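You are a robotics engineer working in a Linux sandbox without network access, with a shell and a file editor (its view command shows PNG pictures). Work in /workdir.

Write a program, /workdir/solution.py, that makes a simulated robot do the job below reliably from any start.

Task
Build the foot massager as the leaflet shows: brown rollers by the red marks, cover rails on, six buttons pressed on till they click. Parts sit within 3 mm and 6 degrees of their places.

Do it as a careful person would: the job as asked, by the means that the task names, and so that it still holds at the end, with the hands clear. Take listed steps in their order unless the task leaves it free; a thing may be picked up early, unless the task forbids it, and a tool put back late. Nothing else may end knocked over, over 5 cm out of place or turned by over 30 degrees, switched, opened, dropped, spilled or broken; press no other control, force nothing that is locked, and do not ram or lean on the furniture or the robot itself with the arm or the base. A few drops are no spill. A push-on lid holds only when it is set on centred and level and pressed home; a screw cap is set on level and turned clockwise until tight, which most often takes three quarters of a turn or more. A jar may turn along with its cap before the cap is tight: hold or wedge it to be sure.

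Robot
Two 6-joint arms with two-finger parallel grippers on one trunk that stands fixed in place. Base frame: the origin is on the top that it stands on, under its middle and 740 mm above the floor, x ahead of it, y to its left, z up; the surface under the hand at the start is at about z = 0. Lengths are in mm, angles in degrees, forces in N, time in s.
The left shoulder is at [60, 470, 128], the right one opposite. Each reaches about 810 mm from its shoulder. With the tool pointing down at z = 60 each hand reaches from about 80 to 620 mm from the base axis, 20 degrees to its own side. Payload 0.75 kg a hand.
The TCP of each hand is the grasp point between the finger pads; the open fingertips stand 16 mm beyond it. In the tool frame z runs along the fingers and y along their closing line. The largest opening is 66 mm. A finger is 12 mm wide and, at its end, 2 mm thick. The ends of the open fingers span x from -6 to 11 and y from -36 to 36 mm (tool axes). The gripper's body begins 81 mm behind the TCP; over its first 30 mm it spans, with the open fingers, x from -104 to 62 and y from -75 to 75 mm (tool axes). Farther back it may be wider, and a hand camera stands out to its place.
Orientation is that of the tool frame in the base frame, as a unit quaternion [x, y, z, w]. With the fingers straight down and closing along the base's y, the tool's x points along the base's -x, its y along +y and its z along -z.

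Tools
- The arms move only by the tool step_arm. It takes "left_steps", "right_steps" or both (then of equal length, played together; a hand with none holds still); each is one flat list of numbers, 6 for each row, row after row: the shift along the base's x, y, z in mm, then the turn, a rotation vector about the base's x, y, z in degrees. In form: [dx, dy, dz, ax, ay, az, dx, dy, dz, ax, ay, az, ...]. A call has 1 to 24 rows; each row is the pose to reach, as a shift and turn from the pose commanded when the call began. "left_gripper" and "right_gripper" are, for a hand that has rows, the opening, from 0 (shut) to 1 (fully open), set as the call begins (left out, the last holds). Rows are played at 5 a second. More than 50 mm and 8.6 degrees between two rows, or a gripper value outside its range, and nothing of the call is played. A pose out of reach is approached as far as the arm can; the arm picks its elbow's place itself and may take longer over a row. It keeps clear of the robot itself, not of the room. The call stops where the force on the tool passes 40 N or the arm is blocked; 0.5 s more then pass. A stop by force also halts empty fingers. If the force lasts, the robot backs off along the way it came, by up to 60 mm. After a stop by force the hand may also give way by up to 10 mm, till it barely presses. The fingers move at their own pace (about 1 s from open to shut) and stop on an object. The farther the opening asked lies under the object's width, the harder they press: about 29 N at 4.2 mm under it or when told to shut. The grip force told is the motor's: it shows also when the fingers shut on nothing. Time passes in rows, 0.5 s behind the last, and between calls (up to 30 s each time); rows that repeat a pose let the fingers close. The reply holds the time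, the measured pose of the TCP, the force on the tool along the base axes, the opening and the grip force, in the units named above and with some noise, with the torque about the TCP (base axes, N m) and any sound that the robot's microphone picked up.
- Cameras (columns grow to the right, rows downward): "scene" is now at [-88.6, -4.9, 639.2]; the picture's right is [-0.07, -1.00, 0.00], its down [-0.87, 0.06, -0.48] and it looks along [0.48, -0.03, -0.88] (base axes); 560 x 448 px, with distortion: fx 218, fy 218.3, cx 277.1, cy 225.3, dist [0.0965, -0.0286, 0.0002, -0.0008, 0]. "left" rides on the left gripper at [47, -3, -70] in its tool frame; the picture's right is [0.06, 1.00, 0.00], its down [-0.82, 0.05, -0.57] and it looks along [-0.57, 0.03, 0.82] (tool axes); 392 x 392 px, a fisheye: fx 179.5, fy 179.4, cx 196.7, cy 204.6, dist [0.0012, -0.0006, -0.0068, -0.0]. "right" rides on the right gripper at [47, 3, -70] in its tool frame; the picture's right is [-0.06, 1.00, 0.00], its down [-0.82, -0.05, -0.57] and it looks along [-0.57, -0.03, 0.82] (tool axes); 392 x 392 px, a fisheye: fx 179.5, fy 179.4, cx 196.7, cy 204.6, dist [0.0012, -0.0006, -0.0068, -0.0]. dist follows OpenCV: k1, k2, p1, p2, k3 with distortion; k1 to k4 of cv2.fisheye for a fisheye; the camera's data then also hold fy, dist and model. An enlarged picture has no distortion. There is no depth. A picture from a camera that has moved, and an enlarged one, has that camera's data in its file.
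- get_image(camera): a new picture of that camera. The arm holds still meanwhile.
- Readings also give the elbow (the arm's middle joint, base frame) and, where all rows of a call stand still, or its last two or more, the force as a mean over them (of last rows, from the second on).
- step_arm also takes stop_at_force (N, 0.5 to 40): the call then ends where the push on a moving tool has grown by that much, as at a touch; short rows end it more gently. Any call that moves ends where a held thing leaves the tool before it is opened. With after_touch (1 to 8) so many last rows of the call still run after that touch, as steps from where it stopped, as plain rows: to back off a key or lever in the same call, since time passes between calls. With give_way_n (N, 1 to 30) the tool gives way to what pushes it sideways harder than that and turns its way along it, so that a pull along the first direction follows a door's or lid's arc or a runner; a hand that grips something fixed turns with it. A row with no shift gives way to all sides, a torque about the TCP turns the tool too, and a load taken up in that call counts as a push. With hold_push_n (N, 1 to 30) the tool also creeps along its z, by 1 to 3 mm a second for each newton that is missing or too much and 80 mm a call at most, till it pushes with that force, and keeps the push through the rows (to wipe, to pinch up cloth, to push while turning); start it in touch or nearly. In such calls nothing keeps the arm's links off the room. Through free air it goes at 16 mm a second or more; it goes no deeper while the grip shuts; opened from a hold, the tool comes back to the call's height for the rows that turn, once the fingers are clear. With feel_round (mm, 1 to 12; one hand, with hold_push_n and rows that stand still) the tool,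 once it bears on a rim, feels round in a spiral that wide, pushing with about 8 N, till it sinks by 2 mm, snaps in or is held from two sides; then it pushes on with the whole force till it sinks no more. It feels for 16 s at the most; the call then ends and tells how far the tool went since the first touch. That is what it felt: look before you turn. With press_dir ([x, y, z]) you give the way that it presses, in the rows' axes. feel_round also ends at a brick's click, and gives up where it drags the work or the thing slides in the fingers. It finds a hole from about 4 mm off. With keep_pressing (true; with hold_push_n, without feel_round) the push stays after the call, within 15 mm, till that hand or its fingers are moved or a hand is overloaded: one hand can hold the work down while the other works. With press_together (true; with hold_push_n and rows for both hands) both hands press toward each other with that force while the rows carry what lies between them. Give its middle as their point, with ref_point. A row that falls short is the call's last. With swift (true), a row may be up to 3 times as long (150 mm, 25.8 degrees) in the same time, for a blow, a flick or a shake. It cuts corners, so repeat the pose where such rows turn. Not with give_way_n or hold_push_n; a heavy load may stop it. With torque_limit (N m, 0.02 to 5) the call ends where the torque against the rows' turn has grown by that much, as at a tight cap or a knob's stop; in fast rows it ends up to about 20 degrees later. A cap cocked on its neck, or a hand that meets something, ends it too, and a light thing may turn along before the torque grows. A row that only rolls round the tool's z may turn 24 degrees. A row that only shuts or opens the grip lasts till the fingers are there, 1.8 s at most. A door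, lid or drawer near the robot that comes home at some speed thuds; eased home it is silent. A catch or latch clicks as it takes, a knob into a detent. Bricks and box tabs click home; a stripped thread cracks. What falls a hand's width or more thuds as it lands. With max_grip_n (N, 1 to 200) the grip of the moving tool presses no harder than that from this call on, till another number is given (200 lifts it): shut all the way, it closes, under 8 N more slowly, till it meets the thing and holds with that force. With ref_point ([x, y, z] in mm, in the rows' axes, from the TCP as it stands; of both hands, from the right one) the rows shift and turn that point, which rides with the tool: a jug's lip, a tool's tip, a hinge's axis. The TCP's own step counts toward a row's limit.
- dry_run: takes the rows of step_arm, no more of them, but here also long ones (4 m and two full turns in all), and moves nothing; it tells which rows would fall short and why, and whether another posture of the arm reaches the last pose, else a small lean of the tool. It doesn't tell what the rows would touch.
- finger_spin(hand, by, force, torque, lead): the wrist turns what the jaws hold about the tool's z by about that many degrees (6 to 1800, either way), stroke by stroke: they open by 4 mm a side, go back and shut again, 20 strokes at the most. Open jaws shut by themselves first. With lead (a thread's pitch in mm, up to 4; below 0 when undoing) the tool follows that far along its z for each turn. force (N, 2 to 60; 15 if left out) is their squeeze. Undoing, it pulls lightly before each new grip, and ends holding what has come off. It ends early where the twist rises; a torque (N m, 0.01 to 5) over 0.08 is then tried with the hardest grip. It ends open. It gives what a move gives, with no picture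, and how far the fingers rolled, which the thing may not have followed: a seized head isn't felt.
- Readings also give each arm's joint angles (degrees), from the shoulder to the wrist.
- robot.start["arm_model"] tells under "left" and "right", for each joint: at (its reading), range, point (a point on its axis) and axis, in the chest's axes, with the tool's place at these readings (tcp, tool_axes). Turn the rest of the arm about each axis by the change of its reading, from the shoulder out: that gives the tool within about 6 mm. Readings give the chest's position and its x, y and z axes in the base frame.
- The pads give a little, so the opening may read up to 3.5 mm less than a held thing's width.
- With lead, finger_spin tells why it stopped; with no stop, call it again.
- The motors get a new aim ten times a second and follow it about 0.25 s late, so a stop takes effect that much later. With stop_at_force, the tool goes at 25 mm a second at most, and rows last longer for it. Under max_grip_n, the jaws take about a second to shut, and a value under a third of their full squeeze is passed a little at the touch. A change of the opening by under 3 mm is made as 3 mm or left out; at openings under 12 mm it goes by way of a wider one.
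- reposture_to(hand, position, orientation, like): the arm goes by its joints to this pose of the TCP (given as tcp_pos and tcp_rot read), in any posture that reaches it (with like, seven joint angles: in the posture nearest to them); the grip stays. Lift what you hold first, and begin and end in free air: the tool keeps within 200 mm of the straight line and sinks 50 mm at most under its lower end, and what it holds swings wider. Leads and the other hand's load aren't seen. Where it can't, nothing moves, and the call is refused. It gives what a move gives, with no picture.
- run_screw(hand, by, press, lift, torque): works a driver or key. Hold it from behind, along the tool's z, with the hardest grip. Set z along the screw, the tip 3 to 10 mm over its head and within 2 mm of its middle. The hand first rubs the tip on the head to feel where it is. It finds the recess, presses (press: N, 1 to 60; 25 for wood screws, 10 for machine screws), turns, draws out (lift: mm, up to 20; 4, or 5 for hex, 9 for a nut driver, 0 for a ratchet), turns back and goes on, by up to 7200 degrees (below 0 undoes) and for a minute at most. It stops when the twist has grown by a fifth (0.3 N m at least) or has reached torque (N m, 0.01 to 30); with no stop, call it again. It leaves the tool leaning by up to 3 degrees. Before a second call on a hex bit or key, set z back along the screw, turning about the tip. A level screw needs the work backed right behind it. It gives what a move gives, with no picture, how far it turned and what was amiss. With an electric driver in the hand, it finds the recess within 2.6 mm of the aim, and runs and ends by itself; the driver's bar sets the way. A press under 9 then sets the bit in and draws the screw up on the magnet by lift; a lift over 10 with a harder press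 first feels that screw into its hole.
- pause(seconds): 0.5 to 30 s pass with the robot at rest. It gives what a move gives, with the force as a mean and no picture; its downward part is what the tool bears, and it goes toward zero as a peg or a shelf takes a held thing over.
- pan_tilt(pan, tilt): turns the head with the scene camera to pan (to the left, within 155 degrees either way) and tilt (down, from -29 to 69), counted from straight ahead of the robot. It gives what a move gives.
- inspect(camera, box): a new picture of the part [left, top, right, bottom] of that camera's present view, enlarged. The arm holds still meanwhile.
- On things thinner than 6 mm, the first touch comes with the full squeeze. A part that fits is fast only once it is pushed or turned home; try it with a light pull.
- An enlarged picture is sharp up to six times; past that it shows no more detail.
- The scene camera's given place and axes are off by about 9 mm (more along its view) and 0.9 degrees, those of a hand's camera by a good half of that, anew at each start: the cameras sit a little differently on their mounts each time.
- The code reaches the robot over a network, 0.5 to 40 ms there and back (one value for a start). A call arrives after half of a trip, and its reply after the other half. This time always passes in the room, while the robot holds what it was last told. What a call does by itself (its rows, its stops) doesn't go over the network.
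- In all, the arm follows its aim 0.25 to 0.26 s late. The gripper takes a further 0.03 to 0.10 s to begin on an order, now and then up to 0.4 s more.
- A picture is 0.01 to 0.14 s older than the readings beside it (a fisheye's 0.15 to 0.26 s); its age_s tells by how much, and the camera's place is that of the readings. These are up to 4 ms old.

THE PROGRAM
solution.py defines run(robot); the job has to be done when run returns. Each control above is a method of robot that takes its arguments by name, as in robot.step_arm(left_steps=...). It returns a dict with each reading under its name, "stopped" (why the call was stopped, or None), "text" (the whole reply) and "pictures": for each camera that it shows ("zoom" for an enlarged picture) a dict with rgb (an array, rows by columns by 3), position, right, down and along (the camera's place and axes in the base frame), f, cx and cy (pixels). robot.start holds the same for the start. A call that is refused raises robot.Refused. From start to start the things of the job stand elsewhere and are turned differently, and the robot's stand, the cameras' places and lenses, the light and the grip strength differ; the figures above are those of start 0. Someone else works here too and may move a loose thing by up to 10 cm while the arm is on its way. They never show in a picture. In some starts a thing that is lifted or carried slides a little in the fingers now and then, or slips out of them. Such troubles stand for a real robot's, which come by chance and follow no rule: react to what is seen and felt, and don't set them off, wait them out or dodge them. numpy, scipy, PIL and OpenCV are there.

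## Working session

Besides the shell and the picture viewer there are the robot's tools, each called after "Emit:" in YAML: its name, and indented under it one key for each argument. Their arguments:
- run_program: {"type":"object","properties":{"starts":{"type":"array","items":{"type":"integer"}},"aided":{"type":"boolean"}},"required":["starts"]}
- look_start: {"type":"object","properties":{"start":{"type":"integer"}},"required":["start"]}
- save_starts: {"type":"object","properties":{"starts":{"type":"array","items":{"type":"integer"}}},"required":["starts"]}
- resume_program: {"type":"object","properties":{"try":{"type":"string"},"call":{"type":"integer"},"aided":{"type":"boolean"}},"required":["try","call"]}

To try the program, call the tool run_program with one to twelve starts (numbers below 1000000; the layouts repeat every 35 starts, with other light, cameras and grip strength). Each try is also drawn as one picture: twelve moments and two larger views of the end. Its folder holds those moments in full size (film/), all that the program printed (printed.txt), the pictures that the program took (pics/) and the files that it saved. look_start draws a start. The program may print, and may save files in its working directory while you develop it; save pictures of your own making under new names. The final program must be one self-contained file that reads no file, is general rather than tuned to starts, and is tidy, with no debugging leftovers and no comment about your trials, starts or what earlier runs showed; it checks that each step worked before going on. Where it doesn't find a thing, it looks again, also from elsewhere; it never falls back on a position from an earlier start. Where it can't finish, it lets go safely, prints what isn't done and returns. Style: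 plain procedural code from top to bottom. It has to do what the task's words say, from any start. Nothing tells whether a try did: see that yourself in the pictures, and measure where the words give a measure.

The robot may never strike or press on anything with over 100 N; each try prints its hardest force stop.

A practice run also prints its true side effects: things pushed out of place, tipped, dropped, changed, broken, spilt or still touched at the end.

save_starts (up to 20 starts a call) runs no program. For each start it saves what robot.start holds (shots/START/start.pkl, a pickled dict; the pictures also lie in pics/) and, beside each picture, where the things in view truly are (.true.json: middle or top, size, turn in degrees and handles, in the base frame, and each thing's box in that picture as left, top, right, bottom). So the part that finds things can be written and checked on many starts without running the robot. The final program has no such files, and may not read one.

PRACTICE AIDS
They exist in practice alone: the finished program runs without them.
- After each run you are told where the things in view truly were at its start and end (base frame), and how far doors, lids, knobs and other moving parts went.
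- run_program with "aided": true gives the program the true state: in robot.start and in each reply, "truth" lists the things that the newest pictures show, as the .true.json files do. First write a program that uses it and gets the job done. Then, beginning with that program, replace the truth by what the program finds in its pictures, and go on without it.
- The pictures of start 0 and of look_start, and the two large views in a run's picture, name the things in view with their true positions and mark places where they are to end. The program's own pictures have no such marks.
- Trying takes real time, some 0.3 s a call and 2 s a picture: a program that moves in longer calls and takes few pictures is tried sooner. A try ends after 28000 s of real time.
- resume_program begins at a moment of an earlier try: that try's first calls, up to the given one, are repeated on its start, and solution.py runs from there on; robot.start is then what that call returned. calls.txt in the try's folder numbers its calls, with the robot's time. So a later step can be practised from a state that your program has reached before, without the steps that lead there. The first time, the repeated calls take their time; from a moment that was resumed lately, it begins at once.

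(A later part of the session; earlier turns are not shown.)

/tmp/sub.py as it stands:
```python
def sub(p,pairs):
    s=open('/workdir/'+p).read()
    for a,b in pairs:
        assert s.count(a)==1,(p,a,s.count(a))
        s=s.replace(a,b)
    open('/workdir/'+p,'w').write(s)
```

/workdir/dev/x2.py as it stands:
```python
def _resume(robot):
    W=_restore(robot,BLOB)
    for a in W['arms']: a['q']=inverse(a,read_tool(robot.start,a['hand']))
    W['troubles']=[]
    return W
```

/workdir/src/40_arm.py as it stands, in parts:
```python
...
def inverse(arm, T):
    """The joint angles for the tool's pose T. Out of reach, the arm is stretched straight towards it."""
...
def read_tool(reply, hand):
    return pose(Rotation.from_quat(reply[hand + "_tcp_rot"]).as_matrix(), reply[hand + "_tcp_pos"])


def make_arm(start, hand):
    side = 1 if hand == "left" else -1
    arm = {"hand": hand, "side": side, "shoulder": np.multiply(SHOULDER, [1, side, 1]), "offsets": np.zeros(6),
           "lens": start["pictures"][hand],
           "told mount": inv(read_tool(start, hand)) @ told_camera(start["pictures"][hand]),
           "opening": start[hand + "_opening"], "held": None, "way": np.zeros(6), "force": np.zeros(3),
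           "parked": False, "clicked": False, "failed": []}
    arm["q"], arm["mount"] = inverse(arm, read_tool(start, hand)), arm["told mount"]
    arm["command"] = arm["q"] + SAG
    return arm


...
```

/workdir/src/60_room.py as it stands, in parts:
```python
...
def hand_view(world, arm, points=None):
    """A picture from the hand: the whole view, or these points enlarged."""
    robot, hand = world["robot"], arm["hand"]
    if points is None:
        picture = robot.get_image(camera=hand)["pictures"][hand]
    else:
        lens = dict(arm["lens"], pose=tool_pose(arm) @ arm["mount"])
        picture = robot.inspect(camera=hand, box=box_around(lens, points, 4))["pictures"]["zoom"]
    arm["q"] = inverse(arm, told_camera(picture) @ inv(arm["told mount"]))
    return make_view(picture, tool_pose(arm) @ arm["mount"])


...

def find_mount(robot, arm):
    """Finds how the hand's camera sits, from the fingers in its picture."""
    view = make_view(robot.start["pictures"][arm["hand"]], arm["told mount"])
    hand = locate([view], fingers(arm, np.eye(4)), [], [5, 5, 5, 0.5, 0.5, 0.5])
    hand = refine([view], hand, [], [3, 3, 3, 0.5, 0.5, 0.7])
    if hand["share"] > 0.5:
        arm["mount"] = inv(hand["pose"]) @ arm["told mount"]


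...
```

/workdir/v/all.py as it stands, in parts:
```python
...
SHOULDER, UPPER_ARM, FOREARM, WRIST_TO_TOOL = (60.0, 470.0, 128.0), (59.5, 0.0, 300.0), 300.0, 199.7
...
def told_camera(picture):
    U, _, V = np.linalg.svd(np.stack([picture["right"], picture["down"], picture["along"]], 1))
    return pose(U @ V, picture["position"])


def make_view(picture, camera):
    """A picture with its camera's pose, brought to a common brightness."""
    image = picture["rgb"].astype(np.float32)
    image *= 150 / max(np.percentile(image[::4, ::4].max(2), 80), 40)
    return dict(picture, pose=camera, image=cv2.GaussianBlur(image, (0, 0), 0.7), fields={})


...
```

```bash
cd /workdir && cat dev/tail.py && cat dev/x3.py dev/res.sh dev/bad.sh dev/sum.sh dev/aim.sh && ls dev runs | head -150
```

```text
# ======== development tail
import pickle, time, traceback
np.set_printoptions(suppress=True,linewidth=200,precision=2)
DBG={'n':0,'depth':0,'calls':0,'t':0,'world':None,'rec':[]}
def _say(*a): print('[%d %.0fs]'%(DBG['calls'],DBG['t'])+' '*DBG['depth'],*a,flush=True)
def _p(T): return '(%.1f %.1f %.1f|%.0f %.0f)'%(*T[:3,3],heading(T[:3,0]),angle_between(T[:3,0],UP))
def _strip(v): return {k:x for k,x in v.items() if k not in('image','fields')}
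def _draw(view,things,others):
    im=cv2.resize((255*(np.clip(view['image'][:,:,::-1],0,255)/255)**.85).astype(np.uint8),None,fx=1.5,fy=1.5,interpolation=cv2.INTER_CUBIC)
    for t in things:
        P,D=visible_edges(view,t,others)
        for u,v in pixels(view,carry(t['pose'],P)): cv2.circle(im,(int(((u+.5)*1.5-.5)*16),int(((v+.5)*1.5-.5)*16)),9,(0,255,0) if t['kind']!='green' else (0,0,255),-1,cv2.LINE_AA,4)
    return im
def _save(tag,views,thing,others,args):
    DBG['n']+=1; name='f%03d_%s'%(DBG['n'],tag)
    ims=[_draw(v,[thing],others) for v in views]; h=max(i.shape[0] for i in ims)
    cv2.imwrite(name+'.jpg',np.concatenate([np.pad(i,((0,h-len(i)),(0,0),(0,0))) for i in ims],1),[cv2.IMWRITE_JPEG_QUALITY,80])
    DBG['rec'].append((name,[_strip(v) for v in views],args,others,thing)); return name
def _wrap(name,after=None,before=None):
    if name not in globals(): return
    f=globals()[name]
    def g(*a,**k):
        if before: before(*a,**k)
        DBG['depth']+=1
        try: r=f(*a,**k)
        finally: DBG['depth']-=1
        if after: after(r,*a,**k)
        return r
    globals()[name]=g
def _fp(r,views,rough,others,spread=None):
    _say(_save(r['kind'],views,r,others,(rough,spread)),_p(r['pose']),'moved',gap(r['pose'],rough['pose']),'agr %.2f'%r['agreement'])
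def _ff(r,world,views,rough,spread,others=()):
    o=list(others)+[dict(kind=s['kind'],pose=(r or rough)['pose']@s['place']) for st in world['steps'] for s in st if s['filled']]
    _say(_save('frame',views,r or rough,o,(rough,spread)),*((_p(r['pose']),'moved',gap(r['pose'],rough['pose']),'agr %.2f sh %.2f'%(r['agreement'],r['share'])) if r else ['NOT FOUND']))
_wrap('fit_part',_fp); _wrap('fit_button',_fp); _wrap('fit_frame',_ff)
_wrap('take',lambda r,w,p,s:_say('take ->',r and (r['arm']['hand'],'direct' if r['direct'] else 'relay','cost %.1f'%r['cost'],'tilt %.0f'%angle_between(tool_pose(r['arm'])[:3,2],-UP),'open',r['arm']['opening'])),lambda w,p,s:_say('TAKE',p['kind'],_p(p['pose'])))
_wrap('settle',lambda r,ro,arm,an,goal,*a:_say('settle',r,gap(tool_pose(arm)@an,goal)))
_wrap('lower',lambda r,ro,arm,goal,*a:_say('lower',gap(held_part(arm)['pose'],goal),arm['force'],'tool',(about('z',heading(tool_pose(arm)[:3,0])).T@gap(held_part(arm)['pose'],goal)[:3])[:2]))
_wrap('has_entered',lambda r,w,arm,goal:_say('entered',r,gap(held_part(arm)['pose'],goal)))
_wrap('line_up',lambda r,w,arm,s:DBG.update(goal=r and r[1]) or (r is None and _say('line_up -> None')))
_wrap('attain',lambda r,ro,arm,tool,*a,**k:r or _say('attain -> False',gap(tool_pose(arm),tool),arm['force']))
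_wrap('push_home',lambda r,w,arm,s:_say('PUSH HOME',s['kind'],arm['clicked'])); _wrap('proves_empty',lambda r,w,s:_say('SECOND LOOK',s['kind'],'empty' if r else 'sits'))
_wrap('visit',lambda r,w,t:_say('VISIT',t,r and r['hand'])); _wrap('review',lambda r,w:_say('review',len(all_seats(w,True))))
_wrap('search',lambda r,w,k:[_say('SOUGHT',p['kind'],_p(p['pose'])) for p in w['loose'] if p.get('sought')])
_wrap('fit_on',lambda r,w,arm,s:_say('fit_on ->',r)); _wrap('set_down',lambda r,w,arm,s:_say('set_down ->',r,r and _p(w['loose'][-1]['pose'])))
_wrap('look_at_pegs',lambda r,w,arm,s:_say('pegs (tool axes)',about('z',heading(tool_pose(arm)[:3,0])).T@gap(seated(w,s)['pose'],DBG['seat'])[:3],'yaw %.2f'%gap(seated(w,s)['pose'],DBG['seat'])[5]),lambda w,arm,s:DBG.update(seat=seated(w,s)['pose']))
_wrap('fit_peg',lambda r,view,rough,others:_say(_save('pegs',[view],r,others,(rough,None)),gap(r['pose'],rough['pose'])[:2],'sh %.2f n %d'%(r['share'],r['count'])))
_wrap('sits',lambda r,*a:_say('sits',r)); _wrap('bear_down',lambda r,ro,arm,*a,**k:_say('press',arm['clicked'],gap(held_part(arm)['pose'],DBG['goal'])[:3] if arm['held'] else tool_pose(arm)[:3,3],arm['force']))
_wrap('look_at_held',lambda r,w,arm,**k:_say('held',r,_p(arm['held']['pose']),'open',arm['opening']))
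_wrap('survey',lambda r,w:_say('survey',r,[(p['kind'][:3],*p['pose'][:2,3].astype(int).tolist()) for p in w['loose']]))
_wrap('calibrate',lambda r,w:_say('calibrate',r,[a['offsets'] for a in w['arms']]))
def _send(r,ro,arm,cmds,**k):
    h=arm['hand']; DBG.setdefault('lags',[]).append((DBG['calls'],h,cmds[-1].copy(),arm['q'].copy(),arm['force'].copy(),r[h+'_ft_torque'],arm['held'] and arm['held']['kind'],r['stopped'],list(k),arm['way'].copy(),arm['opening']))
    if arm['held'] and arm['opening']<WIDTHS[arm['held']['kind']]-4.5 and not k: _say('EMPTY HAND',_p(tool_pose(arm)))
_wrap('send',_send)
_wrap('make_world',lambda r,ro:DBG.update(world=r))
def _check(w,*a):
    arms=[dict(x,lens={k:v for k,v in x['lens'].items() if k!='rgb'}) for x in w['arms']]
    DBG.setdefault('checks',{})[DBG['calls']]=pickle.dumps(dict({k:v for k,v in w.items() if k not in('robot','scene')},arms=arms))
_wrap('advance',None,_check)
class _Robot:
    def __init__(s,r): s.r=r; s.start=r.start; s.Refused=r.Refused
    def __getattr__(s,n):
        def f(**k):
            r=getattr(s.r,n)(**k); DBG['calls']+=1; DBG['t']=r.get('time_s',DBG['t'])
            if r.get('stopped') and 'it sank' not in r['stopped']: _say('STOPPED',r['stopped'])
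            x=[l for l in r.get('text','').split('\n') if any(w in l.lower() for w in('sound','heard','click','thud'))]
            if x: _say('SOUND',x)
            return r
        return f
_run=run
def run(robot):
    t0=time.time()
    try: globals().get('experiment',_run)(_Robot(robot))
    except Exception: traceback.print_exc(file=__import__('sys').stdout)
    pickle.dump((DBG['rec'],{k:v for k,v in DBG['world'].items() if k not in('robot','scene')}),open('log.pkl','wb')); pickle.dump(DBG.get('lags'),open('lags.pkl','wb')); pickle.dump(DBG.get('checks'),open('checks.pkl','wb'))
    for l in DBG.get('notes',[])[-6:]: print(l)
    print(' '*2400)
    print('left:',[s['kind'] for st in DBG['world']['steps'] for s in st if not s['filled']],'real %.0f s, cpu %.0f'%(time.time()-t0,time.process_time()))
def _restore(robot,blob):
    import base64,zlib
    W=pickle.loads(zlib.decompress(base64.b64decode(blob))); W['robot']=robot; DBG['world']=W
    for a in W['arms']:
        a['lens']=dict(a['lens'],rgb=np.zeros((392,392,3),np.uint8))
    return W
def experiment(robot):
    W=_resume(robot); survey(W)
    for step in W['steps']: print(fill(W,step))
#!/bin/sh
# res.sh RUN CALL [experiment file]
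cd /workdir; python3 dev/blob.py $1 $2; cat dev/blob.txt dev/x2.py ${3:-dev/x3.py} > dev/x.py; ./mk.sh dev/x.py
#!/bin/sh
# only the unusual lines of runs
for r in "$@"; do echo "== $r"; grep "STOPPED\|EMPTY\|-> None\|-> False\|held False\|sits False\|entered False\|NOT FOUND\|survey False\|press False\|Traceback\|Error\|thud\|calibrate False\|NOTE\|PUSH\|SECOND\|SOUGHT\|VISIT\|review" /workdir/runs/$r/printed.txt | sed 's/  */ /g; s/\[ /[/g' | cut -c1-${W:-100} | head -${N:-200}; done
#!/bin/sh
# compact view of a run's log
grep -v "f[0-9]*_\(frame\|button\|rail\|smooth\|ribbed\|green\) (\|held True\|sits True\|^ *$\|SOUND \['heard: snap" runs/$1/printed.txt | sed 's/  */ /g; s/\[ /[/g' | cut -c1-${2:-120}
#!/bin/sh
# the lines about aiming at pegs
for r in "$@"; do echo "== $r"; awk '/take -> .*direct/{on=1} /fit_on ->/{print; on=0} on' /workdir/runs/$r/printed.txt | grep "take ->\|pegs\|settle\|lower\|press\|entered False\|fit_on -> F\|STOPPED\|attain" | sed 's/  */ /g; s/\[ /[/g; s/ [0-9]*s\]/]/; s/(tool axes) //' | cut -c1-${W:-110}; done
dev:
aim.sh
an2.py
an2b.py
an3.py
an4.py
an4b.py
an7.py
an7b.py
an8.py
bad.sh
base.py
blob.py
blob.txt
blob17.py
blob17.txt
e1.py
e2.py
e3.py
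e4.py
e5.py
e6.py
e7.py
e8.py
e9.py
ehead.py
g1.py
g2.py
g3.py
g4.py
g5.py
g6.py
g7.py
g8.py
geo_frame.py
geo_frame2.py
h1.py
h2.py
h3.py
h4.py
h5.py
h6.py
h7.py
h8.py
h9.py
k1.py
k2.py
kin0.py
lag.py
leaf.py
lib.py
lows.py
m.py
p1.py
p2.py
p3.py
p4.py
pre.py
presses.py
q1.py
res.sh
s1.py
s2.py
s3.py
sitsb.py
sum.sh
t1.py
t10.py
t2.py
t3.py
t4.py
t5.py
t6.py
t7.py
t8.py
t9.py
tail.py
vis0.py
x.py
x1.py
x2.py
x3.py
z1.py
z2.py
z3.py
z4.py
z5.py
z6.py
z7.py
z8.py
z8b.py
zo.py

runs:
002_start1
004_start0
005_start0
006_start0
007_start0
008_start0
009_start12
009_start26
009_start27
009_start31
009_start4
009_start5
010_start0
011_start0
012_start0
013_start2
013_start40
014_start2
014_start40
015_start2
015_start40
016_start26
016_start5
017_start7
018_start7
019_start12
019_start5
020_start5
021_start39
021_start43
021_start47
021_start54
021_start61
021_start67
022_start0
023_start0
024_start48
024_start59
024_start66
024_start89
025_start59
026_start101
026_start124
026_start83
026_start94
027_start101
028_start83
```

```bash
cd /workdir; cat tools.py | head -60; ls runs/028_start83 | head; sed -n 1,12p runs/028_start83/calls.txt | cut -c1-200
```

```text
import numpy as np, cv2, pickle, json
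def montage(ims, cols, scale=1):
    h=max(i.shape[0] for i in ims); w=max(i.shape[1] for i in ims)
    rows=(len(ims)+cols-1)//cols
    M=np.zeros((rows*h,cols*w,3),np.uint8)
    for k,i in enumerate(ims):
        M[(k//cols)*h:(k//cols)*h+i.shape[0],(k%cols)*w:(k%cols)*w+i.shape[1]]=i
    if scale!=1: M=cv2.resize(M,None,fx=scale,fy=scale,interpolation=cv2.INTER_CUBIC if scale>1 else cv2.INTER_AREA)
    return M
def pics(run, tagf=None):
    L=pickle.load(open(f'runs/{run}/log.pkl','rb'))
    out=[]
    for tag,r,S in L:
        for c,p in r.get('pictures',{}).items():
            if tagf is None or tag in tagf: out.append((tag,c,p,S,r))
    return out
def bgr(p): return np.ascontiguousarray(p['rgb'][:,:,::-1])
def plot(panels, name='v/a.png', W=1500, H=200):
    cols=[(200,80,0),(0,140,255),(0,160,0),(0,0,220),(160,0,160),(90,90,90)]
    ims=[]
    for title,curves in panels:
        im=np.full((H,W,3),255,np.uint8); lo=min(np.nanmin(c) for c in curves); hi=max(np.nanmax(c) for c in curves)+1e-6
        st=10**np.floor(np.log10((hi-lo)/2.5)); st*=[m for m in(1,2,5,10) if (hi-lo)/(st*m)<9][0]
        Y=lambda v:int(H-8-(v-lo)/(hi-lo)*(H-16))
        for v in np.arange(np.ceil(lo/st)*st,hi,st):
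            cv2.line(im,(40,Y(v)),(W,Y(v)),(220,220,220)); cv2.putText(im,'%g'%round(v,4),(0,Y(v)+4),0,.4,(0,0,0))
        for c,col in zip(curves,cols):
            pts=[(int(45+i*(W-50)/max(1,len(c)-1)),Y(v)) for i,v in enumerate(c) if np.isfinite(v)]
            cv2.polylines(im,[np.array(pts)],False,col,1,cv2.LINE_AA)
            for q in pts: cv2.circle(im,q,2,col,-1)
        cv2.putText(im,title,(50,14),0,.5,(0,0,0)); cv2.line(im,(0,H-1),(W,H-1),(0,0,0)); ims.append(im)
    cv2.imwrite(name,np.concatenate(ims))
calls.txt
checks.pkl
f001_frame.jpg
f002_frame.jpg
f003_frame.jpg
f004_frame.jpg
f005_rail.jpg
f006_rail.jpg
f007_rail.jpg
f008_rail.jpg
1 1.3 s pan_tilt
2 5.2 s step_arm
3 7.5 s step_arm
4 7.5 s get_image
5 8.1 s inspect
6 8.1 s inspect
7 8.2 s inspect
8 8.2 s inspect
9 8.8 s inspect
10 20.4 s step_arm
11 20.4 s get_image
12 23.0 s step_arm
```

```bash
cd /workdir && cat /tmp/sub.py && python3 - <<'E'
import sys; sys.path.insert(0,'/tmp')
from sub import sub
sub('src/60_room.py',[('''    arm["q"] = inverse(arm, told_camera(picture) @ inv(arm["told mount"]))
''',''),
('''    view = make_view(robot.start["pictures"][arm["hand"]], arm["told mount"])
''','''    view = make_view(arm["lens"], arm["mount"])
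'''),
('''inv(hand["pose"]) @ arm["told mount"]''','''inv(hand["pose"]) @ arm["mount"]'''),
('def find_mount(robot, arm):','def find_mount(arm):')])
sub('src/80_job.py',[('find_mount(robot, arm)','find_mount(arm)')])
sub('src/40_arm.py',[('''    side = 1 if hand == "left" else -1
    arm = {"hand": hand, "side": side, "shoulder": np.multiply(SHOULDER, [1, side, 1]), "offsets": np.zeros(6),
           "lens": start["pictures"][hand],
           "told mount": inv(read_tool(start, hand)) @ told_camera(start["pictures"][hand]),
           "opening": start[hand + "_opening"], "held": None, "way": np.zeros(6), "force": np.zeros(3),
           "parked": False, "clicked": False, "failed": []}
    arm["q"], arm["mount"] = inverse(arm, read_tool(start, hand)), arm["told mount"]
''','''    side, tool, picture = 1 if hand == "left" else -1, read_tool(start, hand), start["pictures"][hand]
    arm = {"hand": hand, "side": side, "shoulder": np.multiply(SHOULDER, [1, side, 1]), "offsets": np.zeros(6),
           "lens": picture, "mount": inv(tool) @ told_camera(picture), "opening": start[hand + "_opening"],
           "held": None, "way": np.zeros(6), "force": np.zeros(3), "parked": False, "clicked": False, "failed": []}
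    arm["q"] = inverse(arm, tool)
''')])
E
grep -n "told mount" src/*.py dev/tail.py dev/x2.py dev/lib.py; ./mk.sh; cat v/layouts.txt | head -5 | cut -c1-300
```

```text
def sub(p,pairs):
    s=open('/workdir/'+p).read()
    for a,b in pairs:
        assert s.count(a)==1,(p,a,s.count(a))
        s=s.replace(a,b)
    open('/workdir/'+p,'w').write(s)
== 0 16
   cover r (298,399,14|-89,0) (300,348,14|-89,0) (305,-281,14|-90,0)
   knobbed (103,-248,16|50,0) (401,269,23|-89,3)
   ribbed  (174,251,23|-140,11) (269,266,23|-89,3) (339,-200,23|-90,3) (423,-211,23|-179,11)
   roller  (329,29,29|-70,0)
```

Emit:
run_program:
  starts: [153,159,164,148]

```text
start 153: the program ran to its end; ended at 1394 s after 1005 calls; force stops 0; side effects: none; picture: runs/029_start153/film.png
truly, at the start (base frame, mm): roller frame middle [293.0, -7.0, 29.0], turned 179.0 degrees; smooth foot roller middle [392.0, 270.0, 23.0], turned -95.0 degrees; ribbed foot roller middle [232.0, 297.0, 23.0], turned -54.0 degrees; knobbed foot roller middle [458.0, 264.0, 23.0], turned -95.0 degrees; ribbed foot roller middle [325.0, 276.0, 23.0], turned -95.0 degrees; smooth foot roller middle [323.0, -200.0, 23.0], turned -90.0 degrees; ribbed foot roller middle [455.0, -200.0, 23.0], turned -90.0 degrees; knobbed foot roller middle [170.0, -252.0, 19.0], turned -15.0 degrees; ribbed foot roller middle [389.0, -200.0, 23.0], turned -90.0 degrees; cover rail middle [366.0, 353.0, 14.0], turned -95.0 degrees; cover rail middle [370.0, 404.0, 14.0], turned -95.0 degrees; cover rail middle [355.0, -281.0, 14.0], turned -90.0 degrees; wooden button middle [166.0, -338.0, 9.0], turned -147.0 degrees; wooden button middle [280.0, -333.0, 17.0], turned -90.0 degrees; wooden button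 middle [330.0, -333.0, 17.0], turned -90.0 degrees; wooden button middle [380.0, -333.0, 17.0], turned -90.0 degrees
truly, at the end (base frame, mm): roller frame middle [292.0, -6.0, 29.0], turned 180.0 degrees; smooth foot roller middle [237.0, 63.0, 31.0], turned 180.0 degrees; ribbed foot roller middle [347.0, 17.0, 31.0], turned 179.0 degrees; knobbed foot roller middle [347.0, -29.0, 31.0], turned 0.0 degrees; ribbed foot roller middle [236.0, 18.0, 31.0], turned 179.0 degrees; smooth foot roller middle [348.0, 62.0, 31.0], turned 0.0 degrees; ribbed foot roller middle [347.0, -75.0, 31.0], turned 180.0 degrees; knobbed foot roller middle [235.0, -29.0, 31.0], turned 180.0 degrees; ribbed foot roller middle [235.0, -74.0, 31.0], turned 0.0 degrees; cover rail middle [292.0, -5.0, 42.0], turned 180.0 degrees; cover rail middle [402.0, -6.0, 42.0], turned 0.0 degrees; cover rail middle [180.0, -6.0, 42.0], turned 0.0 degrees; wooden button middle [181.0, 88.0, 57.0], turned 97.0 degrees; wooden button middle [180.0, -98.0, 57.0], turned -104.0 degrees; wooden button middle [402.0, -99.0, 57.0], turned 159.0 degrees; wooden button middle [291.0, -99.0, 57.0], turned -127.0 degrees
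   0.   -0.  ] agr 1.13
[1005 1388s] review 17
The massager is built.
                                                                                                                                                                                                                                                                                                                                                                                                                                                                                                                                                                                                                                                                                                                                                                                                                                                                                                                                                                                                                                                                                                                                                                                                                                                                                                                                                                                                                                                                                                                                                                                                                                                                                                                                                                                                                                                                                                                                                                                                                                                                                                                                                                                                                                                                                                                                                                                                                          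                                                                      
left: [] real 888 s, cpu 161

start 159: the program ran to its end; ended at 1347 s after 940 calls; force stops 0; side effects: none; picture: runs/029_start159/film.png
truly, at the start (base frame, mm): roller frame middle [333.0, 2.0, 29.0], turned -10.0 degrees; smooth foot roller middle [378.0, 210.0, 23.0], turned -90.0 degrees; ribbed foot roller middle [246.0, 210.0, 23.0], turned -90.0 degrees; knobbed foot roller middle [444.0, 211.0, 23.0], turned -90.0 degrees; ribbed foot roller middle [312.0, 210.0, 23.0], turned -90.0 degrees; smooth foot roller middle [323.0, -250.0, 23.0], turned -90.0 degrees; ribbed foot roller middle [455.0, -250.0, 23.0], turned -90.0 degrees; knobbed foot roller middle [178.0, -238.0, 20.0], turned 13.0 degrees; ribbed foot roller middle [389.0, -250.0, 23.0], turned -90.0 degrees; cover rail middle [343.0, 291.0, 14.0], turned -90.0 degrees; cover rail middle [334.0, 365.0, 13.0], turned -107.0 degrees; cover rail middle [355.0, -331.0, 14.0], turned -90.0 degrees; wooden button middle [162.0, -389.0, 9.0], turned -14.0 degrees; wooden button middle [256.0, -435.0, 9.0], turned -162.0 degrees; wooden button middle [330.0, -383.0, 17.0], turned -90.0 degrees; wooden button middle [368.0, -411.0, 12.0], turned -148.0 degrees
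truly, at the end (base frame, mm): roller frame middle [333.0, 2.0, 29.0], turned -10.0 degrees; smooth foot roller middle [375.0, -76.0, 31.0], turned 170.0 degrees; ribbed foot roller middle [399.0, 60.0, 31.0], turned 170.0 degrees; knobbed foot roller middle [283.0, 35.0, 31.0], turned 169.0 degrees; ribbed foot roller middle [292.0, 80.0, 31.0], turned -11.0 degrees; smooth foot roller middle [267.0, -55.0, 31.0], turned -11.0 degrees; ribbed foot roller middle [384.0, -31.0, 31.0], turned 170.0 degrees; knobbed foot roller middle [392.0, 16.0, 31.0], turned 170.0 degrees; ribbed foot roller middle [275.0, -10.0, 31.0], turned -10.0 degrees; cover rail middle [224.0, 22.0, 42.0], turned 170.0 degrees; cover rail middle [442.0, -18.0, 42.0], turned 170.0 degrees; cover rail middle [333.0, 3.0, 42.0], turned -10.0 degrees; wooden button middle [459.0, 74.0, 57.0], turned -156.0 degrees; wooden button middle [207.0, -69.0, 57.0], turned -161.0 degrees; wooden button middle [425.0, -109.0, 57.0], turned 165.0 degrees; wooden button middle [350.0, 94.0, 57.0], turned -32.0 degrees
    0.    0.  ] agr 1.23
[940 1341s] review 17
The massager is built.
                                                                                                                                                                                                                                                                                                                                                                                                                                                                                                                                                                                                                                                                                                                                                                                                                                                                                                                                                                                                                                                                                                                                                                                                                                                                               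                                                                                                                                                                                                                                                                                                                                                                                                                                                                                                                                                                                                                                                                                                                                                                                                                                                                                                                                                                                                                                                                                                                                                                                                                 
left: [] real 844 s, cpu 153

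start 164: the program ran to its end; ended at 1724 s after 1204 calls; force stops 0; side effects: none; picture: runs/029_start164/film.png
truly, at the start (base frame, mm): roller frame middle [302.0, 58.0, 29.0], turned -86.0 degrees; smooth foot roller middle [375.0, 276.0, 23.0], turned -87.0 degrees; ribbed foot roller middle [243.0, 270.0, 23.0], turned -87.0 degrees; knobbed foot roller middle [470.0, 251.0, 24.0], turned -78.0 degrees; ribbed foot roller middle [309.0, 273.0, 23.0], turned -87.0 degrees; smooth foot roller middle [323.0, -200.0, 23.0], turned -90.0 degrees; ribbed foot roller middle [455.0, -200.0, 23.0], turned -90.0 degrees; knobbed foot roller middle [172.0, -200.0, 19.0], turned -21.0 degrees; ribbed foot roller middle [389.0, -164.0, 23.0], turned -91.0 degrees; cover rail middle [337.0, 355.0, 14.0], turned -87.0 degrees; cover rail middle [335.0, 406.0, 14.0], turned -87.0 degrees; cover rail middle [355.0, -281.0, 14.0], turned -90.0 degrees; wooden button middle [85.0, -343.0, 9.0], turned 136.0 degrees; wooden button middle [273.0, -383.0, 9.0], turned 175.0 degrees; wooden button middle [330.0, -333.0, 17.0], turned -90.0 degrees; wooden button middle [380.0, -333.0, 17.0], turned -90.0 degrees
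truly, at the end (base frame, mm): roller frame middle [302.0, 59.0, 29.0], turned -87.0 degrees; smooth foot roller middle [231.0, 111.0, 31.0], turned -87.0 degrees; ribbed foot roller middle [367.0, 119.0, 31.0], turned -87.0 degrees; knobbed foot roller middle [322.0, 116.0, 31.0], turned -87.0 degrees; ribbed foot roller middle [276.0, 113.0, 31.0], turned -87.0 degrees; smooth foot roller middle [237.0, 1.0, 31.0], turned 93.0 degrees; ribbed foot roller middle [374.0, 7.0, 31.0], turned 93.0 degrees; knobbed foot roller middle [328.0, 5.0, 31.0], turned -87.0 degrees; ribbed foot roller middle [283.0, 3.0, 31.0], turned -87.0 degrees; cover rail middle [296.0, 171.0, 42.0], turned -87.0 degrees; cover rail middle [302.0, 60.0, 42.0], turned -87.0 degrees; cover rail middle [308.0, -52.0, 42.0], turned -87.0 degrees; wooden button middle [203.0, 165.0, 57.0], turned -70.0 degrees; wooden button middle [389.0, 176.0, 57.0], turned 143.0 degrees; wooden button middle [215.0, -57.0, 57.0], turned 64.0 degrees; wooden button middle [209.0, 54.0, 57.0], turned 79.0 degrees
ECOND LOOK ribbed sits
[1203 1719s] review 17
The massager is built.
                                                                                                                                                                                                                                                                                                                                                                                                                                                                                                                                                                                                                                                                                                                                                                                                                                                                                                                                                                                                                                                                                                                                                                                                                                                                                       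                                                                                                                                                                                                                                                                                                                                                                                                                                                                                                                                                                                                                                                                                                                                                                                                                                                                                                                                                                                                                                                                                                                                                                                                         
left: [] real 1009 s, cpu 198

start 148: the program ran to its end; ended at 1664 s after 1108 calls; force stops 0; side effects: none; picture: runs/029_start148/film.png
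truly, at the start (base frame, mm): roller frame middle [351.0, 17.0, 29.0], turned -16.0 degrees; smooth foot roller middle [374.0, 259.0, 23.0], turned -102.0 degrees; ribbed foot roller middle [245.0, 285.0, 23.0], turned -102.0 degrees; knobbed foot roller middle [514.0, 223.0, 15.0], turned -103.0 degrees; ribbed foot roller middle [310.0, 272.0, 23.0], turned -102.0 degrees; smooth foot roller middle [323.0, -200.0, 23.0], turned -90.0 degrees; ribbed foot roller middle [455.0, -200.0, 23.0], turned -90.0 degrees; knobbed foot roller middle [127.0, -126.0, 16.0], turned 42.0 degrees; ribbed foot roller middle [389.0, -200.0, 23.0], turned -90.0 degrees; cover rail middle [359.0, 345.0, 14.0], turned -102.0 degrees; cover rail middle [369.0, 395.0, 14.0], turned -102.0 degrees; cover rail middle [355.0, -281.0, 14.0], turned -90.0 degrees; wooden button middle [157.0, -359.0, 9.0], turned 173.0 degrees; wooden button middle [103.0, -330.0, 9.0], turned -48.0 degrees; wooden button middle [304.0, -360.0, 12.0], turned -64.0 degrees; wooden button middle [375.0, -344.0, 17.0], turned -150.0 degrees
truly, at the end (base frame, mm): roller frame middle [347.0, 16.0, 29.0], turned -17.0 degrees; smooth foot roller middle [380.0, -66.0, 31.0], turned -17.0 degrees; ribbed foot roller middle [315.0, 98.0, 31.0], turned -17.0 degrees; knobbed foot roller middle [302.0, 55.0, 31.0], turned 163.0 degrees; ribbed foot roller middle [288.0, 10.0, 31.0], turned 163.0 degrees; smooth foot roller middle [274.0, -33.0, 31.0], turned -18.0 degrees; ribbed foot roller middle [420.0, 66.0, 31.0], turned -17.0 degrees; knobbed foot roller middle [407.0, 22.0, 31.0], turned 162.0 degrees; ribbed foot roller middle [393.0, -21.0, 31.0], turned -17.0 degrees; cover rail middle [241.0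, 49.0, 42.0], turned 163.0 degrees; cover rail middle [347.0, 16.0, 42.0], turned 163.0 degrees; cover rail middle [453.0, -17.0, 42.0], turned -17.0 degrees; wooden button middle [481.0, 72.0, 57.0], turned -54.0 degrees; wooden button middle [375.0, 105.0, 57.0], turned 152.0 degrees; wooden button middle [269.0, 138.0, 57.0], turned -157.0 degrees; wooden button middle [425.0, -105.0, 57.0], turned 116.0 degrees
ECOND LOOK ribbed sits
[1107 1659s] review 17
The massager is built.
                                                                                                                                                                                                                                                                                                                                                                                                                                                                                                                                                                                                                                                                                                                                                                                                                                                                                                                                                                                                                                                                                                                                                                                                                                                                                                                                                                                                                                                                                                                                                                                                                                                                                                                                                                                                                                                                                                                                                                                       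                                                                                                                                                                                                                                                                                                                                                                                                                                                                                                         
left: [] real 1074 s, cpu 273
```

```bash
cd /workdir && cp -r src old/src_029 && N=45 W=110 dev/bad.sh 029_start153 029_start159 029_start164 029_start148
```

```text
== 029_start153
[40 87s] f015_frame NOT FOUND
[129 220s] attain -> False [-1.37 -0.75 -5.93 -0.58 0.34 0.15] [1.53 3.08 -1.96]
[407 643s] review 8
[452 694s] entered False [2.39 2.38 17.08 -2.76 -2.95 -4.76]
[455 706s] attain -> False [4.38 -1.4 -4.44 -0.73 -0.08 -1.51] [4.04 5.34 -1.88]
[542 794s] entered False [0.48 2.88 -0.82 12.9 0.52 -4.98]
[545 806s] attain -> False [-6.44 -2.56 -5.51 0.72 0.45 -1.76] [0.06 -6.87 -1.77]
[587 842s] entered False [1.64 1.19 11.11 -6.24 -2.69 1.07]
[667 926s] entered False [14.29 8.93 -0.66 0.14 -1.53 0.56]
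[725 982s] f231_frame NOT FOUND
[726 982s] review 11
[1005 1388s] review 17
== 029_start159
[20 40s] f008_frame NOT FOUND
[30 72s] f011_frame NOT FOUND
[386 600s] review 8
[485 706s] entered False [14.12 -6.07 10.16 -0.31 -1.39 -0.05]
[546 773s] line_up -> None
[546 773s] fit_on -> False
[631 870s] review 11
[940 1341s] review 17
== 029_start164
[101 185s] STOPPED stopped in row 9 (right hand): the held thing left the tool; the commanded pose is now the 
[101 185s] EMPTY HAND (329.3 -195.8 57.0|-89 90)
[101 185s] held False (3.1 0.0 5.0|180 90) open 0.0
[102 186s] EMPTY HAND (329.3 -195.7 57.1|-89 90)
[104 190s] take -> None
[363 568s] STOPPED stopped in row 10 (right hand): the held thing left the tool; the commanded pose is now the
[363 568s] EMPTY HAND (459.1 -202.2 51.3|91 83)
[363 568s] held False (3.7 0.0 3.7|180 97) open 0.0
[364 569s] EMPTY HAND (459.1 -202.2 51.3|91 83)
[366 574s] take -> None
[424 651s] review 8
[469 702s] entered False [0.59 0.96 20.39 0.16 -0.24 0.26]
[618 852s] entered False [-3.11 0.67 0.52 -6.25 17.04 -1.27]
[655 887s] entered False [0.81 1.36 19.55 -0.75 0.59 1.03]
[673 902s] entered False [-1.27 -1.01 19.75 -0.71 0.51 0.06]
[717 955s] VISIT [231.6 111.39 32.77] left
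[721 955s] SECOND LOOK smooth sits
[721 955s] review 11
[935 1283s] attain -> False [1.2 -1.4 -6.51 -0.58 0.38 -0.12] [7.25 12.11 0.25]
[1199 1719s] VISIT [375.58 10.45 32.44] left
[1203 1719s] SECOND LOOK ribbed sits
[1203 1719s] review 17
== 029_start148
[333 550s] entered False [-0.73 -0.29 7.39 -3.5 -10.13 -0.27]
[334 569s] EMPTY HAND (329.2 93.7 64.9|163 91)
[335 571s] EMPTY HAND (331.2 93.2 106.6|164 91)
[337 579s] EMPTY HAND (321.6 96.0 101.1|-17 81)
[337 579s] held False (5.2 0.6 -1.2|-180 100) open 26.9
[337 579s] line_up -> None
[337 579s] fit_on -> False
[340 587s] EMPTY HAND (112.2 116.1 101.0|120 80)
[340 587s] held False (5.2 0.6 -1.2|-180 100) open 26.9
[341 590s] EMPTY HAND (111.8 113.8 23.5|120 80)
[342 591s] EMPTY HAND (112.7 114.0 23.6|120 80)
[344 596s] set_down -> False False
[388 666s] entered False [-0.84 -0.19 10.15 -2.63 -6.56 0. ]
[496 866s] review 8
[614 997s] take -> None
[670 1053s] entered False [11.79 -9.62 -0.3 -1.21 -1.62 -0.51]
[707 1086s] entered False [11.8 -8.97 0.78 -0.87 -1.41 -0.59]
[765 1148s] VISIT [323. 95.45 28.85] left
[769 1148s] SECOND LOOK ribbed sits
[770 1150s] VISIT [427.39 59.41 30.27] left
[774 1150s] SECOND LOOK ribbed sits
[774 1150s] review 11
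[1103 1659s] VISIT [428.99 60.86 28.94] left
[1107 1659s] SECOND LOOK ribbed sits
[1107 1659s] review 17
```

View /workdir/runs/029_start148/film.png

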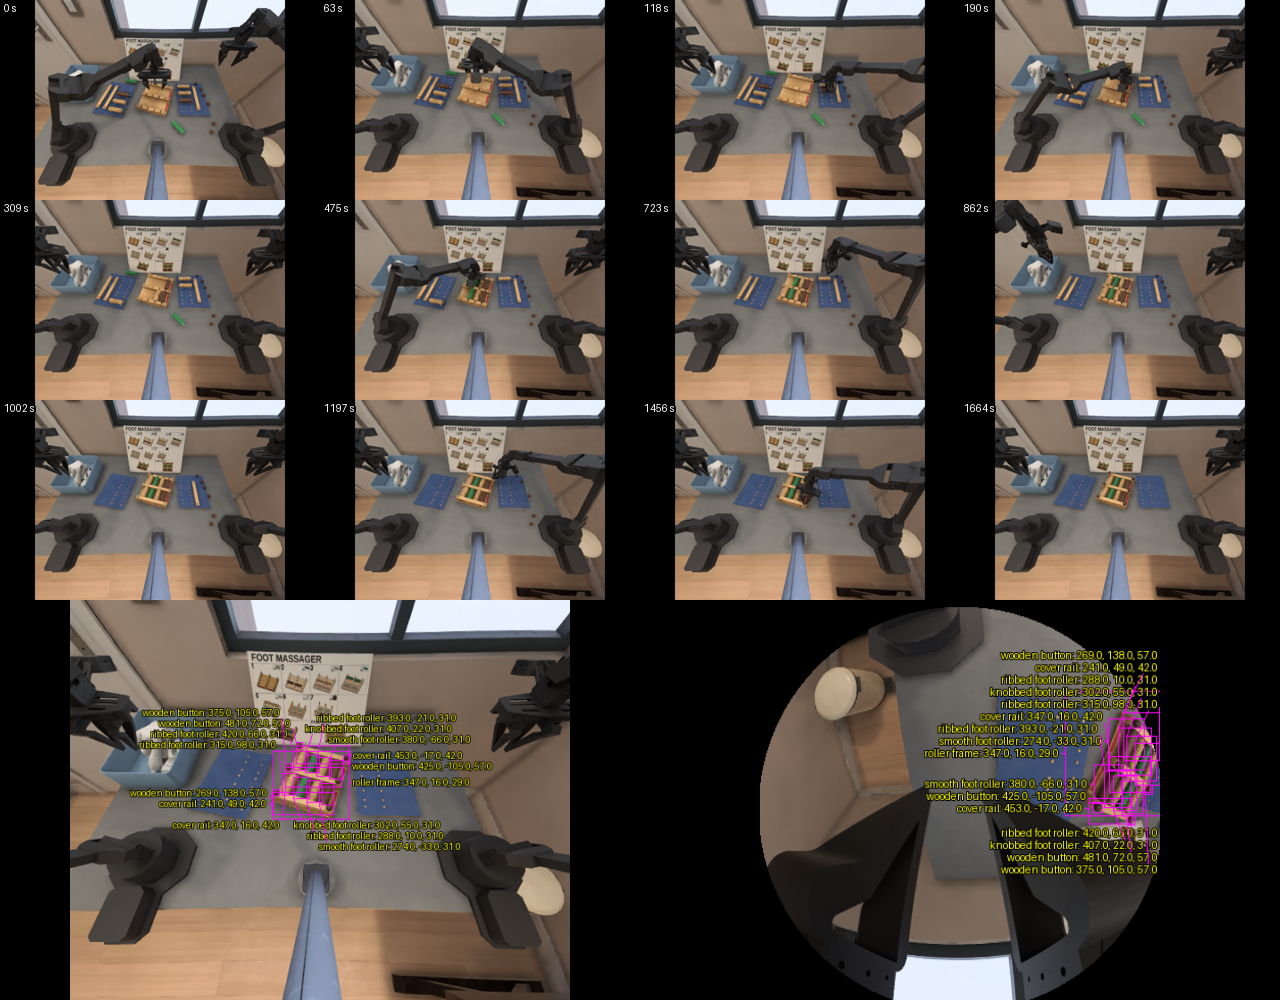

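```bash
cd /workdir && awk -F'[][ ]+' '$2>=408 && $2<=726' runs/029_start153/printed.txt | grep "take ->\|pegs\|settle\|lower\|press\|entered\|fit_on\|STOPPED\|attain\|held" | sed 's/  */ /g; s/\[ /[/g; s/ [0-9]*s\]/]/; s/(tool axes) //' | cut -c1-120
```

```text
[413] settle True [-0.22 -0.14 0.05 -0.33 0.64 -0.09]
[418] held True (-41.8 0.4 10.3|180 91) open 20.8
[418] take -> ('right', 'direct', 'cost 0.1', 'tilt 1', 'open', 20.8)
[423] held True (-41.8 0.3 10.3|180 91) open 20.8
[427] f113_pegs [0.05 0.24] sh 0.64 n 49
[428] f114_pegs [0.08 -1.38] sh 0.75 n 53
[428] pegs [-0.24 0.07 0. ] yaw -0.02
[432] held True (-41.8 0.3 10.4|180 91) open 20.8
[436] f117_pegs [0.06 0.06] sh 0.54 n 42
[436] pegs [0. 0. 0.] yaw 0.00
[443] settle True [0.33 0.37 -0.61 -0.51 0.4 0.04]
[448] lower [-0.92 1.96 18.52 0.06 -0.32 0.84] [6.46 4.02 9. ] tool [-1.96 -0.93]
[452] held True (-42.3 -3.0 11.8|-175 88) open 22.1
[452] entered False [2.39 2.38 17.08 -2.76 -2.95 -4.76]
[455] attain -> False [4.38 -1.4 -4.44 -0.73 -0.08 -1.51] [4.04 5.34 -1.88]
[459] held True (-41.6 -2.1 16.5|-177 84) open 21.1
[463] f139_pegs [0.07 0.07] sh 0.58 n 45
[463] pegs [0. 0. 0.] yaw 0.00
[471] settle True [-0.05 0.08 1.29 0.34 -0.39 0.16]
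[479] lower [0.63 -0.22 8.17 0.57 -0.6 -0.7 ] [-0.76 -0.27 8.29] tool [0.23 0.62]
[482] held True (-41.5 -1.2 16.9|-178 84) open 20.8
[482] entered True [-0.28 -0.28 7.78 0.38 -0.61 0.45]
[492] fit_on -> True
[501] settle True [0.26 -0.52 -0.39 0.26 0.72 0.01]
[506] held True (-41.7 0.3 9.6|-180 91) open 20.8
[506] take -> ('left', 'direct', 'cost 0.2', 'tilt 1', 'open', 20.8)
[511] held True (-41.7 0.3 9.5|-180 91) open 20.8
[515] f148_pegs [-0.04 0.08] sh 0.67 n 51
[516] f149_pegs [-0.21 1.2 ] sh 0.75 n 53
[516] pegs [0.08 0.13 -0.01] yaw -0.06
[520] held True (-41.8 0.3 9.5|-180 91) open 20.8
[524] f152_pegs [0.07 -0.08] sh 0.69 n 53
[525] f153_pegs [-0.03 0.39] sh 0.80 n 56
[525] pegs [-0.08 -0.02 0. ] yaw -0.03
[534] settle False [1.66 0.84 -0.34 1.01 0.31 0.41]
[538] lower [2.8 0.74 18.74 0.45 0.05 0.45] [-3.28 -0.59 9.14] tool [0.74 -2.8 ]
[542] held True (-40.2 -2.0 29.1|-174 79) open 22.4
[542] entered False [0.48 2.88 -0.82 12.9 0.52 -4.98]
[545] attain -> False [-6.44 -2.56 -5.51 0.72 0.45 -1.76] [0.06 -6.87 -1.77]
[552] held True (-42.4 -1.0 12.6|-178 87) open 21.1
[556] held True (-42.4 -0.9 12.8|-178 87) open 21.1
[560] f194_pegs [-0.04 0.02] sh 0.79 n 56
[561] f195_pegs [5.15 2.89] sh 0.26 n 18
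[561] pegs [0. 0. 0.] yaw 0.00
[565] held True (-42.4 -0.9 12.7|-179 87) open 20.8
[569] f198_pegs [0.26 -0.06] sh 0.67 n 52
[570] f199_pegs [0.1 0.32] sh 0.72 n 48
[570] pegs [-0.07 -0.18 -0. ] yaw -0.05
[574] settle True [-0.45 0.12 1.5 -0.06 -0.09 0.02]
[584] lower [0.91 0.91 6.06 -0.09 -1.19 0.1 ] [-1.49 4.35 15.74] tool [0.9 -0.92]
[587] held True (-42.4 0.1 7.7|-180 93) open 20.8
[587] entered False [1.64 1.19 11.11 -6.24 -2.69 1.07]
[592] held True (-42.5 0.1 7.7|-180 93) open 20.8
[596] f203_pegs [0.03 0.02] sh 0.62 n 47
[597] f204_pegs [-0.14 1.47] sh 0.73 n 53
[597] pegs [0.02 0.06 -0. ] yaw -0.06
[601] settle True [-0.21 0.26 1.3 -0.01 -0.07 -0.15]
[611] lower [0.03 -0.37 0.27 0.12 -1. -0.03] [1.56 -2.66 2.61] tool [-0.37 -0.03]
[614] held True (-42.5 0.2 7.7|-180 93) open 20.8
[614] entered True [0.12 0.89 0.24 0.21 -0.99 0.06]
[620] fit_on -> True
[628] settle True [-0.43 -0.35 0.22 -0.07 -0.35 -0.08]
[633] held True (3.2 0.3 10.8|180 105) open 20.8
[633] take -> ('left', 'direct', 'cost 1.8', 'tilt 14', 'open', 20.8)
[638] held True (2.7 0.4 10.6|180 105) open 20.8
[642] f212_pegs [0.17 0.31] sh 0.74 n 64
[643] f213_pegs [0.14 -0.59] sh 0.76 n 37
[643] pegs [-0.31 0.16 -0. ] yaw 0.01
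[647] held True (2.7 0.4 10.6|180 105) open 20.8
[651] f216_pegs [0.37 0.53] sh 0.66 n 57
[652] f217_pegs [0.28 -1.14] sh 0.74 n 43
[652] pegs [-0.54 0.32 0. ] yaw 0.02
[653] settle False [13.84 7.24 -5.51 0.62 -0.55 0.61]
[664] lower [14.27 9.31 -0.51 1.54 -1.56 1.12] [-0.46 6.24 5.79] tool [-9.38 14.22]
[667] held True (3.1 0.4 10.9|-180 103) open 20.8
[667] entered False [14.29 8.93 -0.66 0.14 -1.53 0.56]
[674] held True (2.8 0.4 10.7|-180 103) open 20.8
[678] f221_pegs [0.17 0.48] sh 0.74 n 64
[679] f222_pegs [0.02 -0.39] sh 0.82 n 36
[679] pegs [-0.48 0.09 0. ] yaw 0.05
[683] held True (2.9 0.4 10.7|-180 103) open 20.8
[687] f225_pegs [0.34 0.36] sh 0.71 n 62
[688] f226_pegs [0.22 -0.94] sh 0.75 n 48
[688] pegs [-0.36 0.28 0. ] yaw 0.04
[694] settle True [-0.41 0.1 0.25 0.1 -0.17 0.17]
[707] lower [-0.48 -0.14 0.67 1.03 -1.08 0.17] [1.21 -0.93 3.81] tool [0.14 -0.48]
[710] held True (2.8 0.4 10.8|180 103) open 20.8
[710] entered True [-0.47 -0.07 0.61 0.8 -1.08 0.33]
[716] fit_on -> True
```

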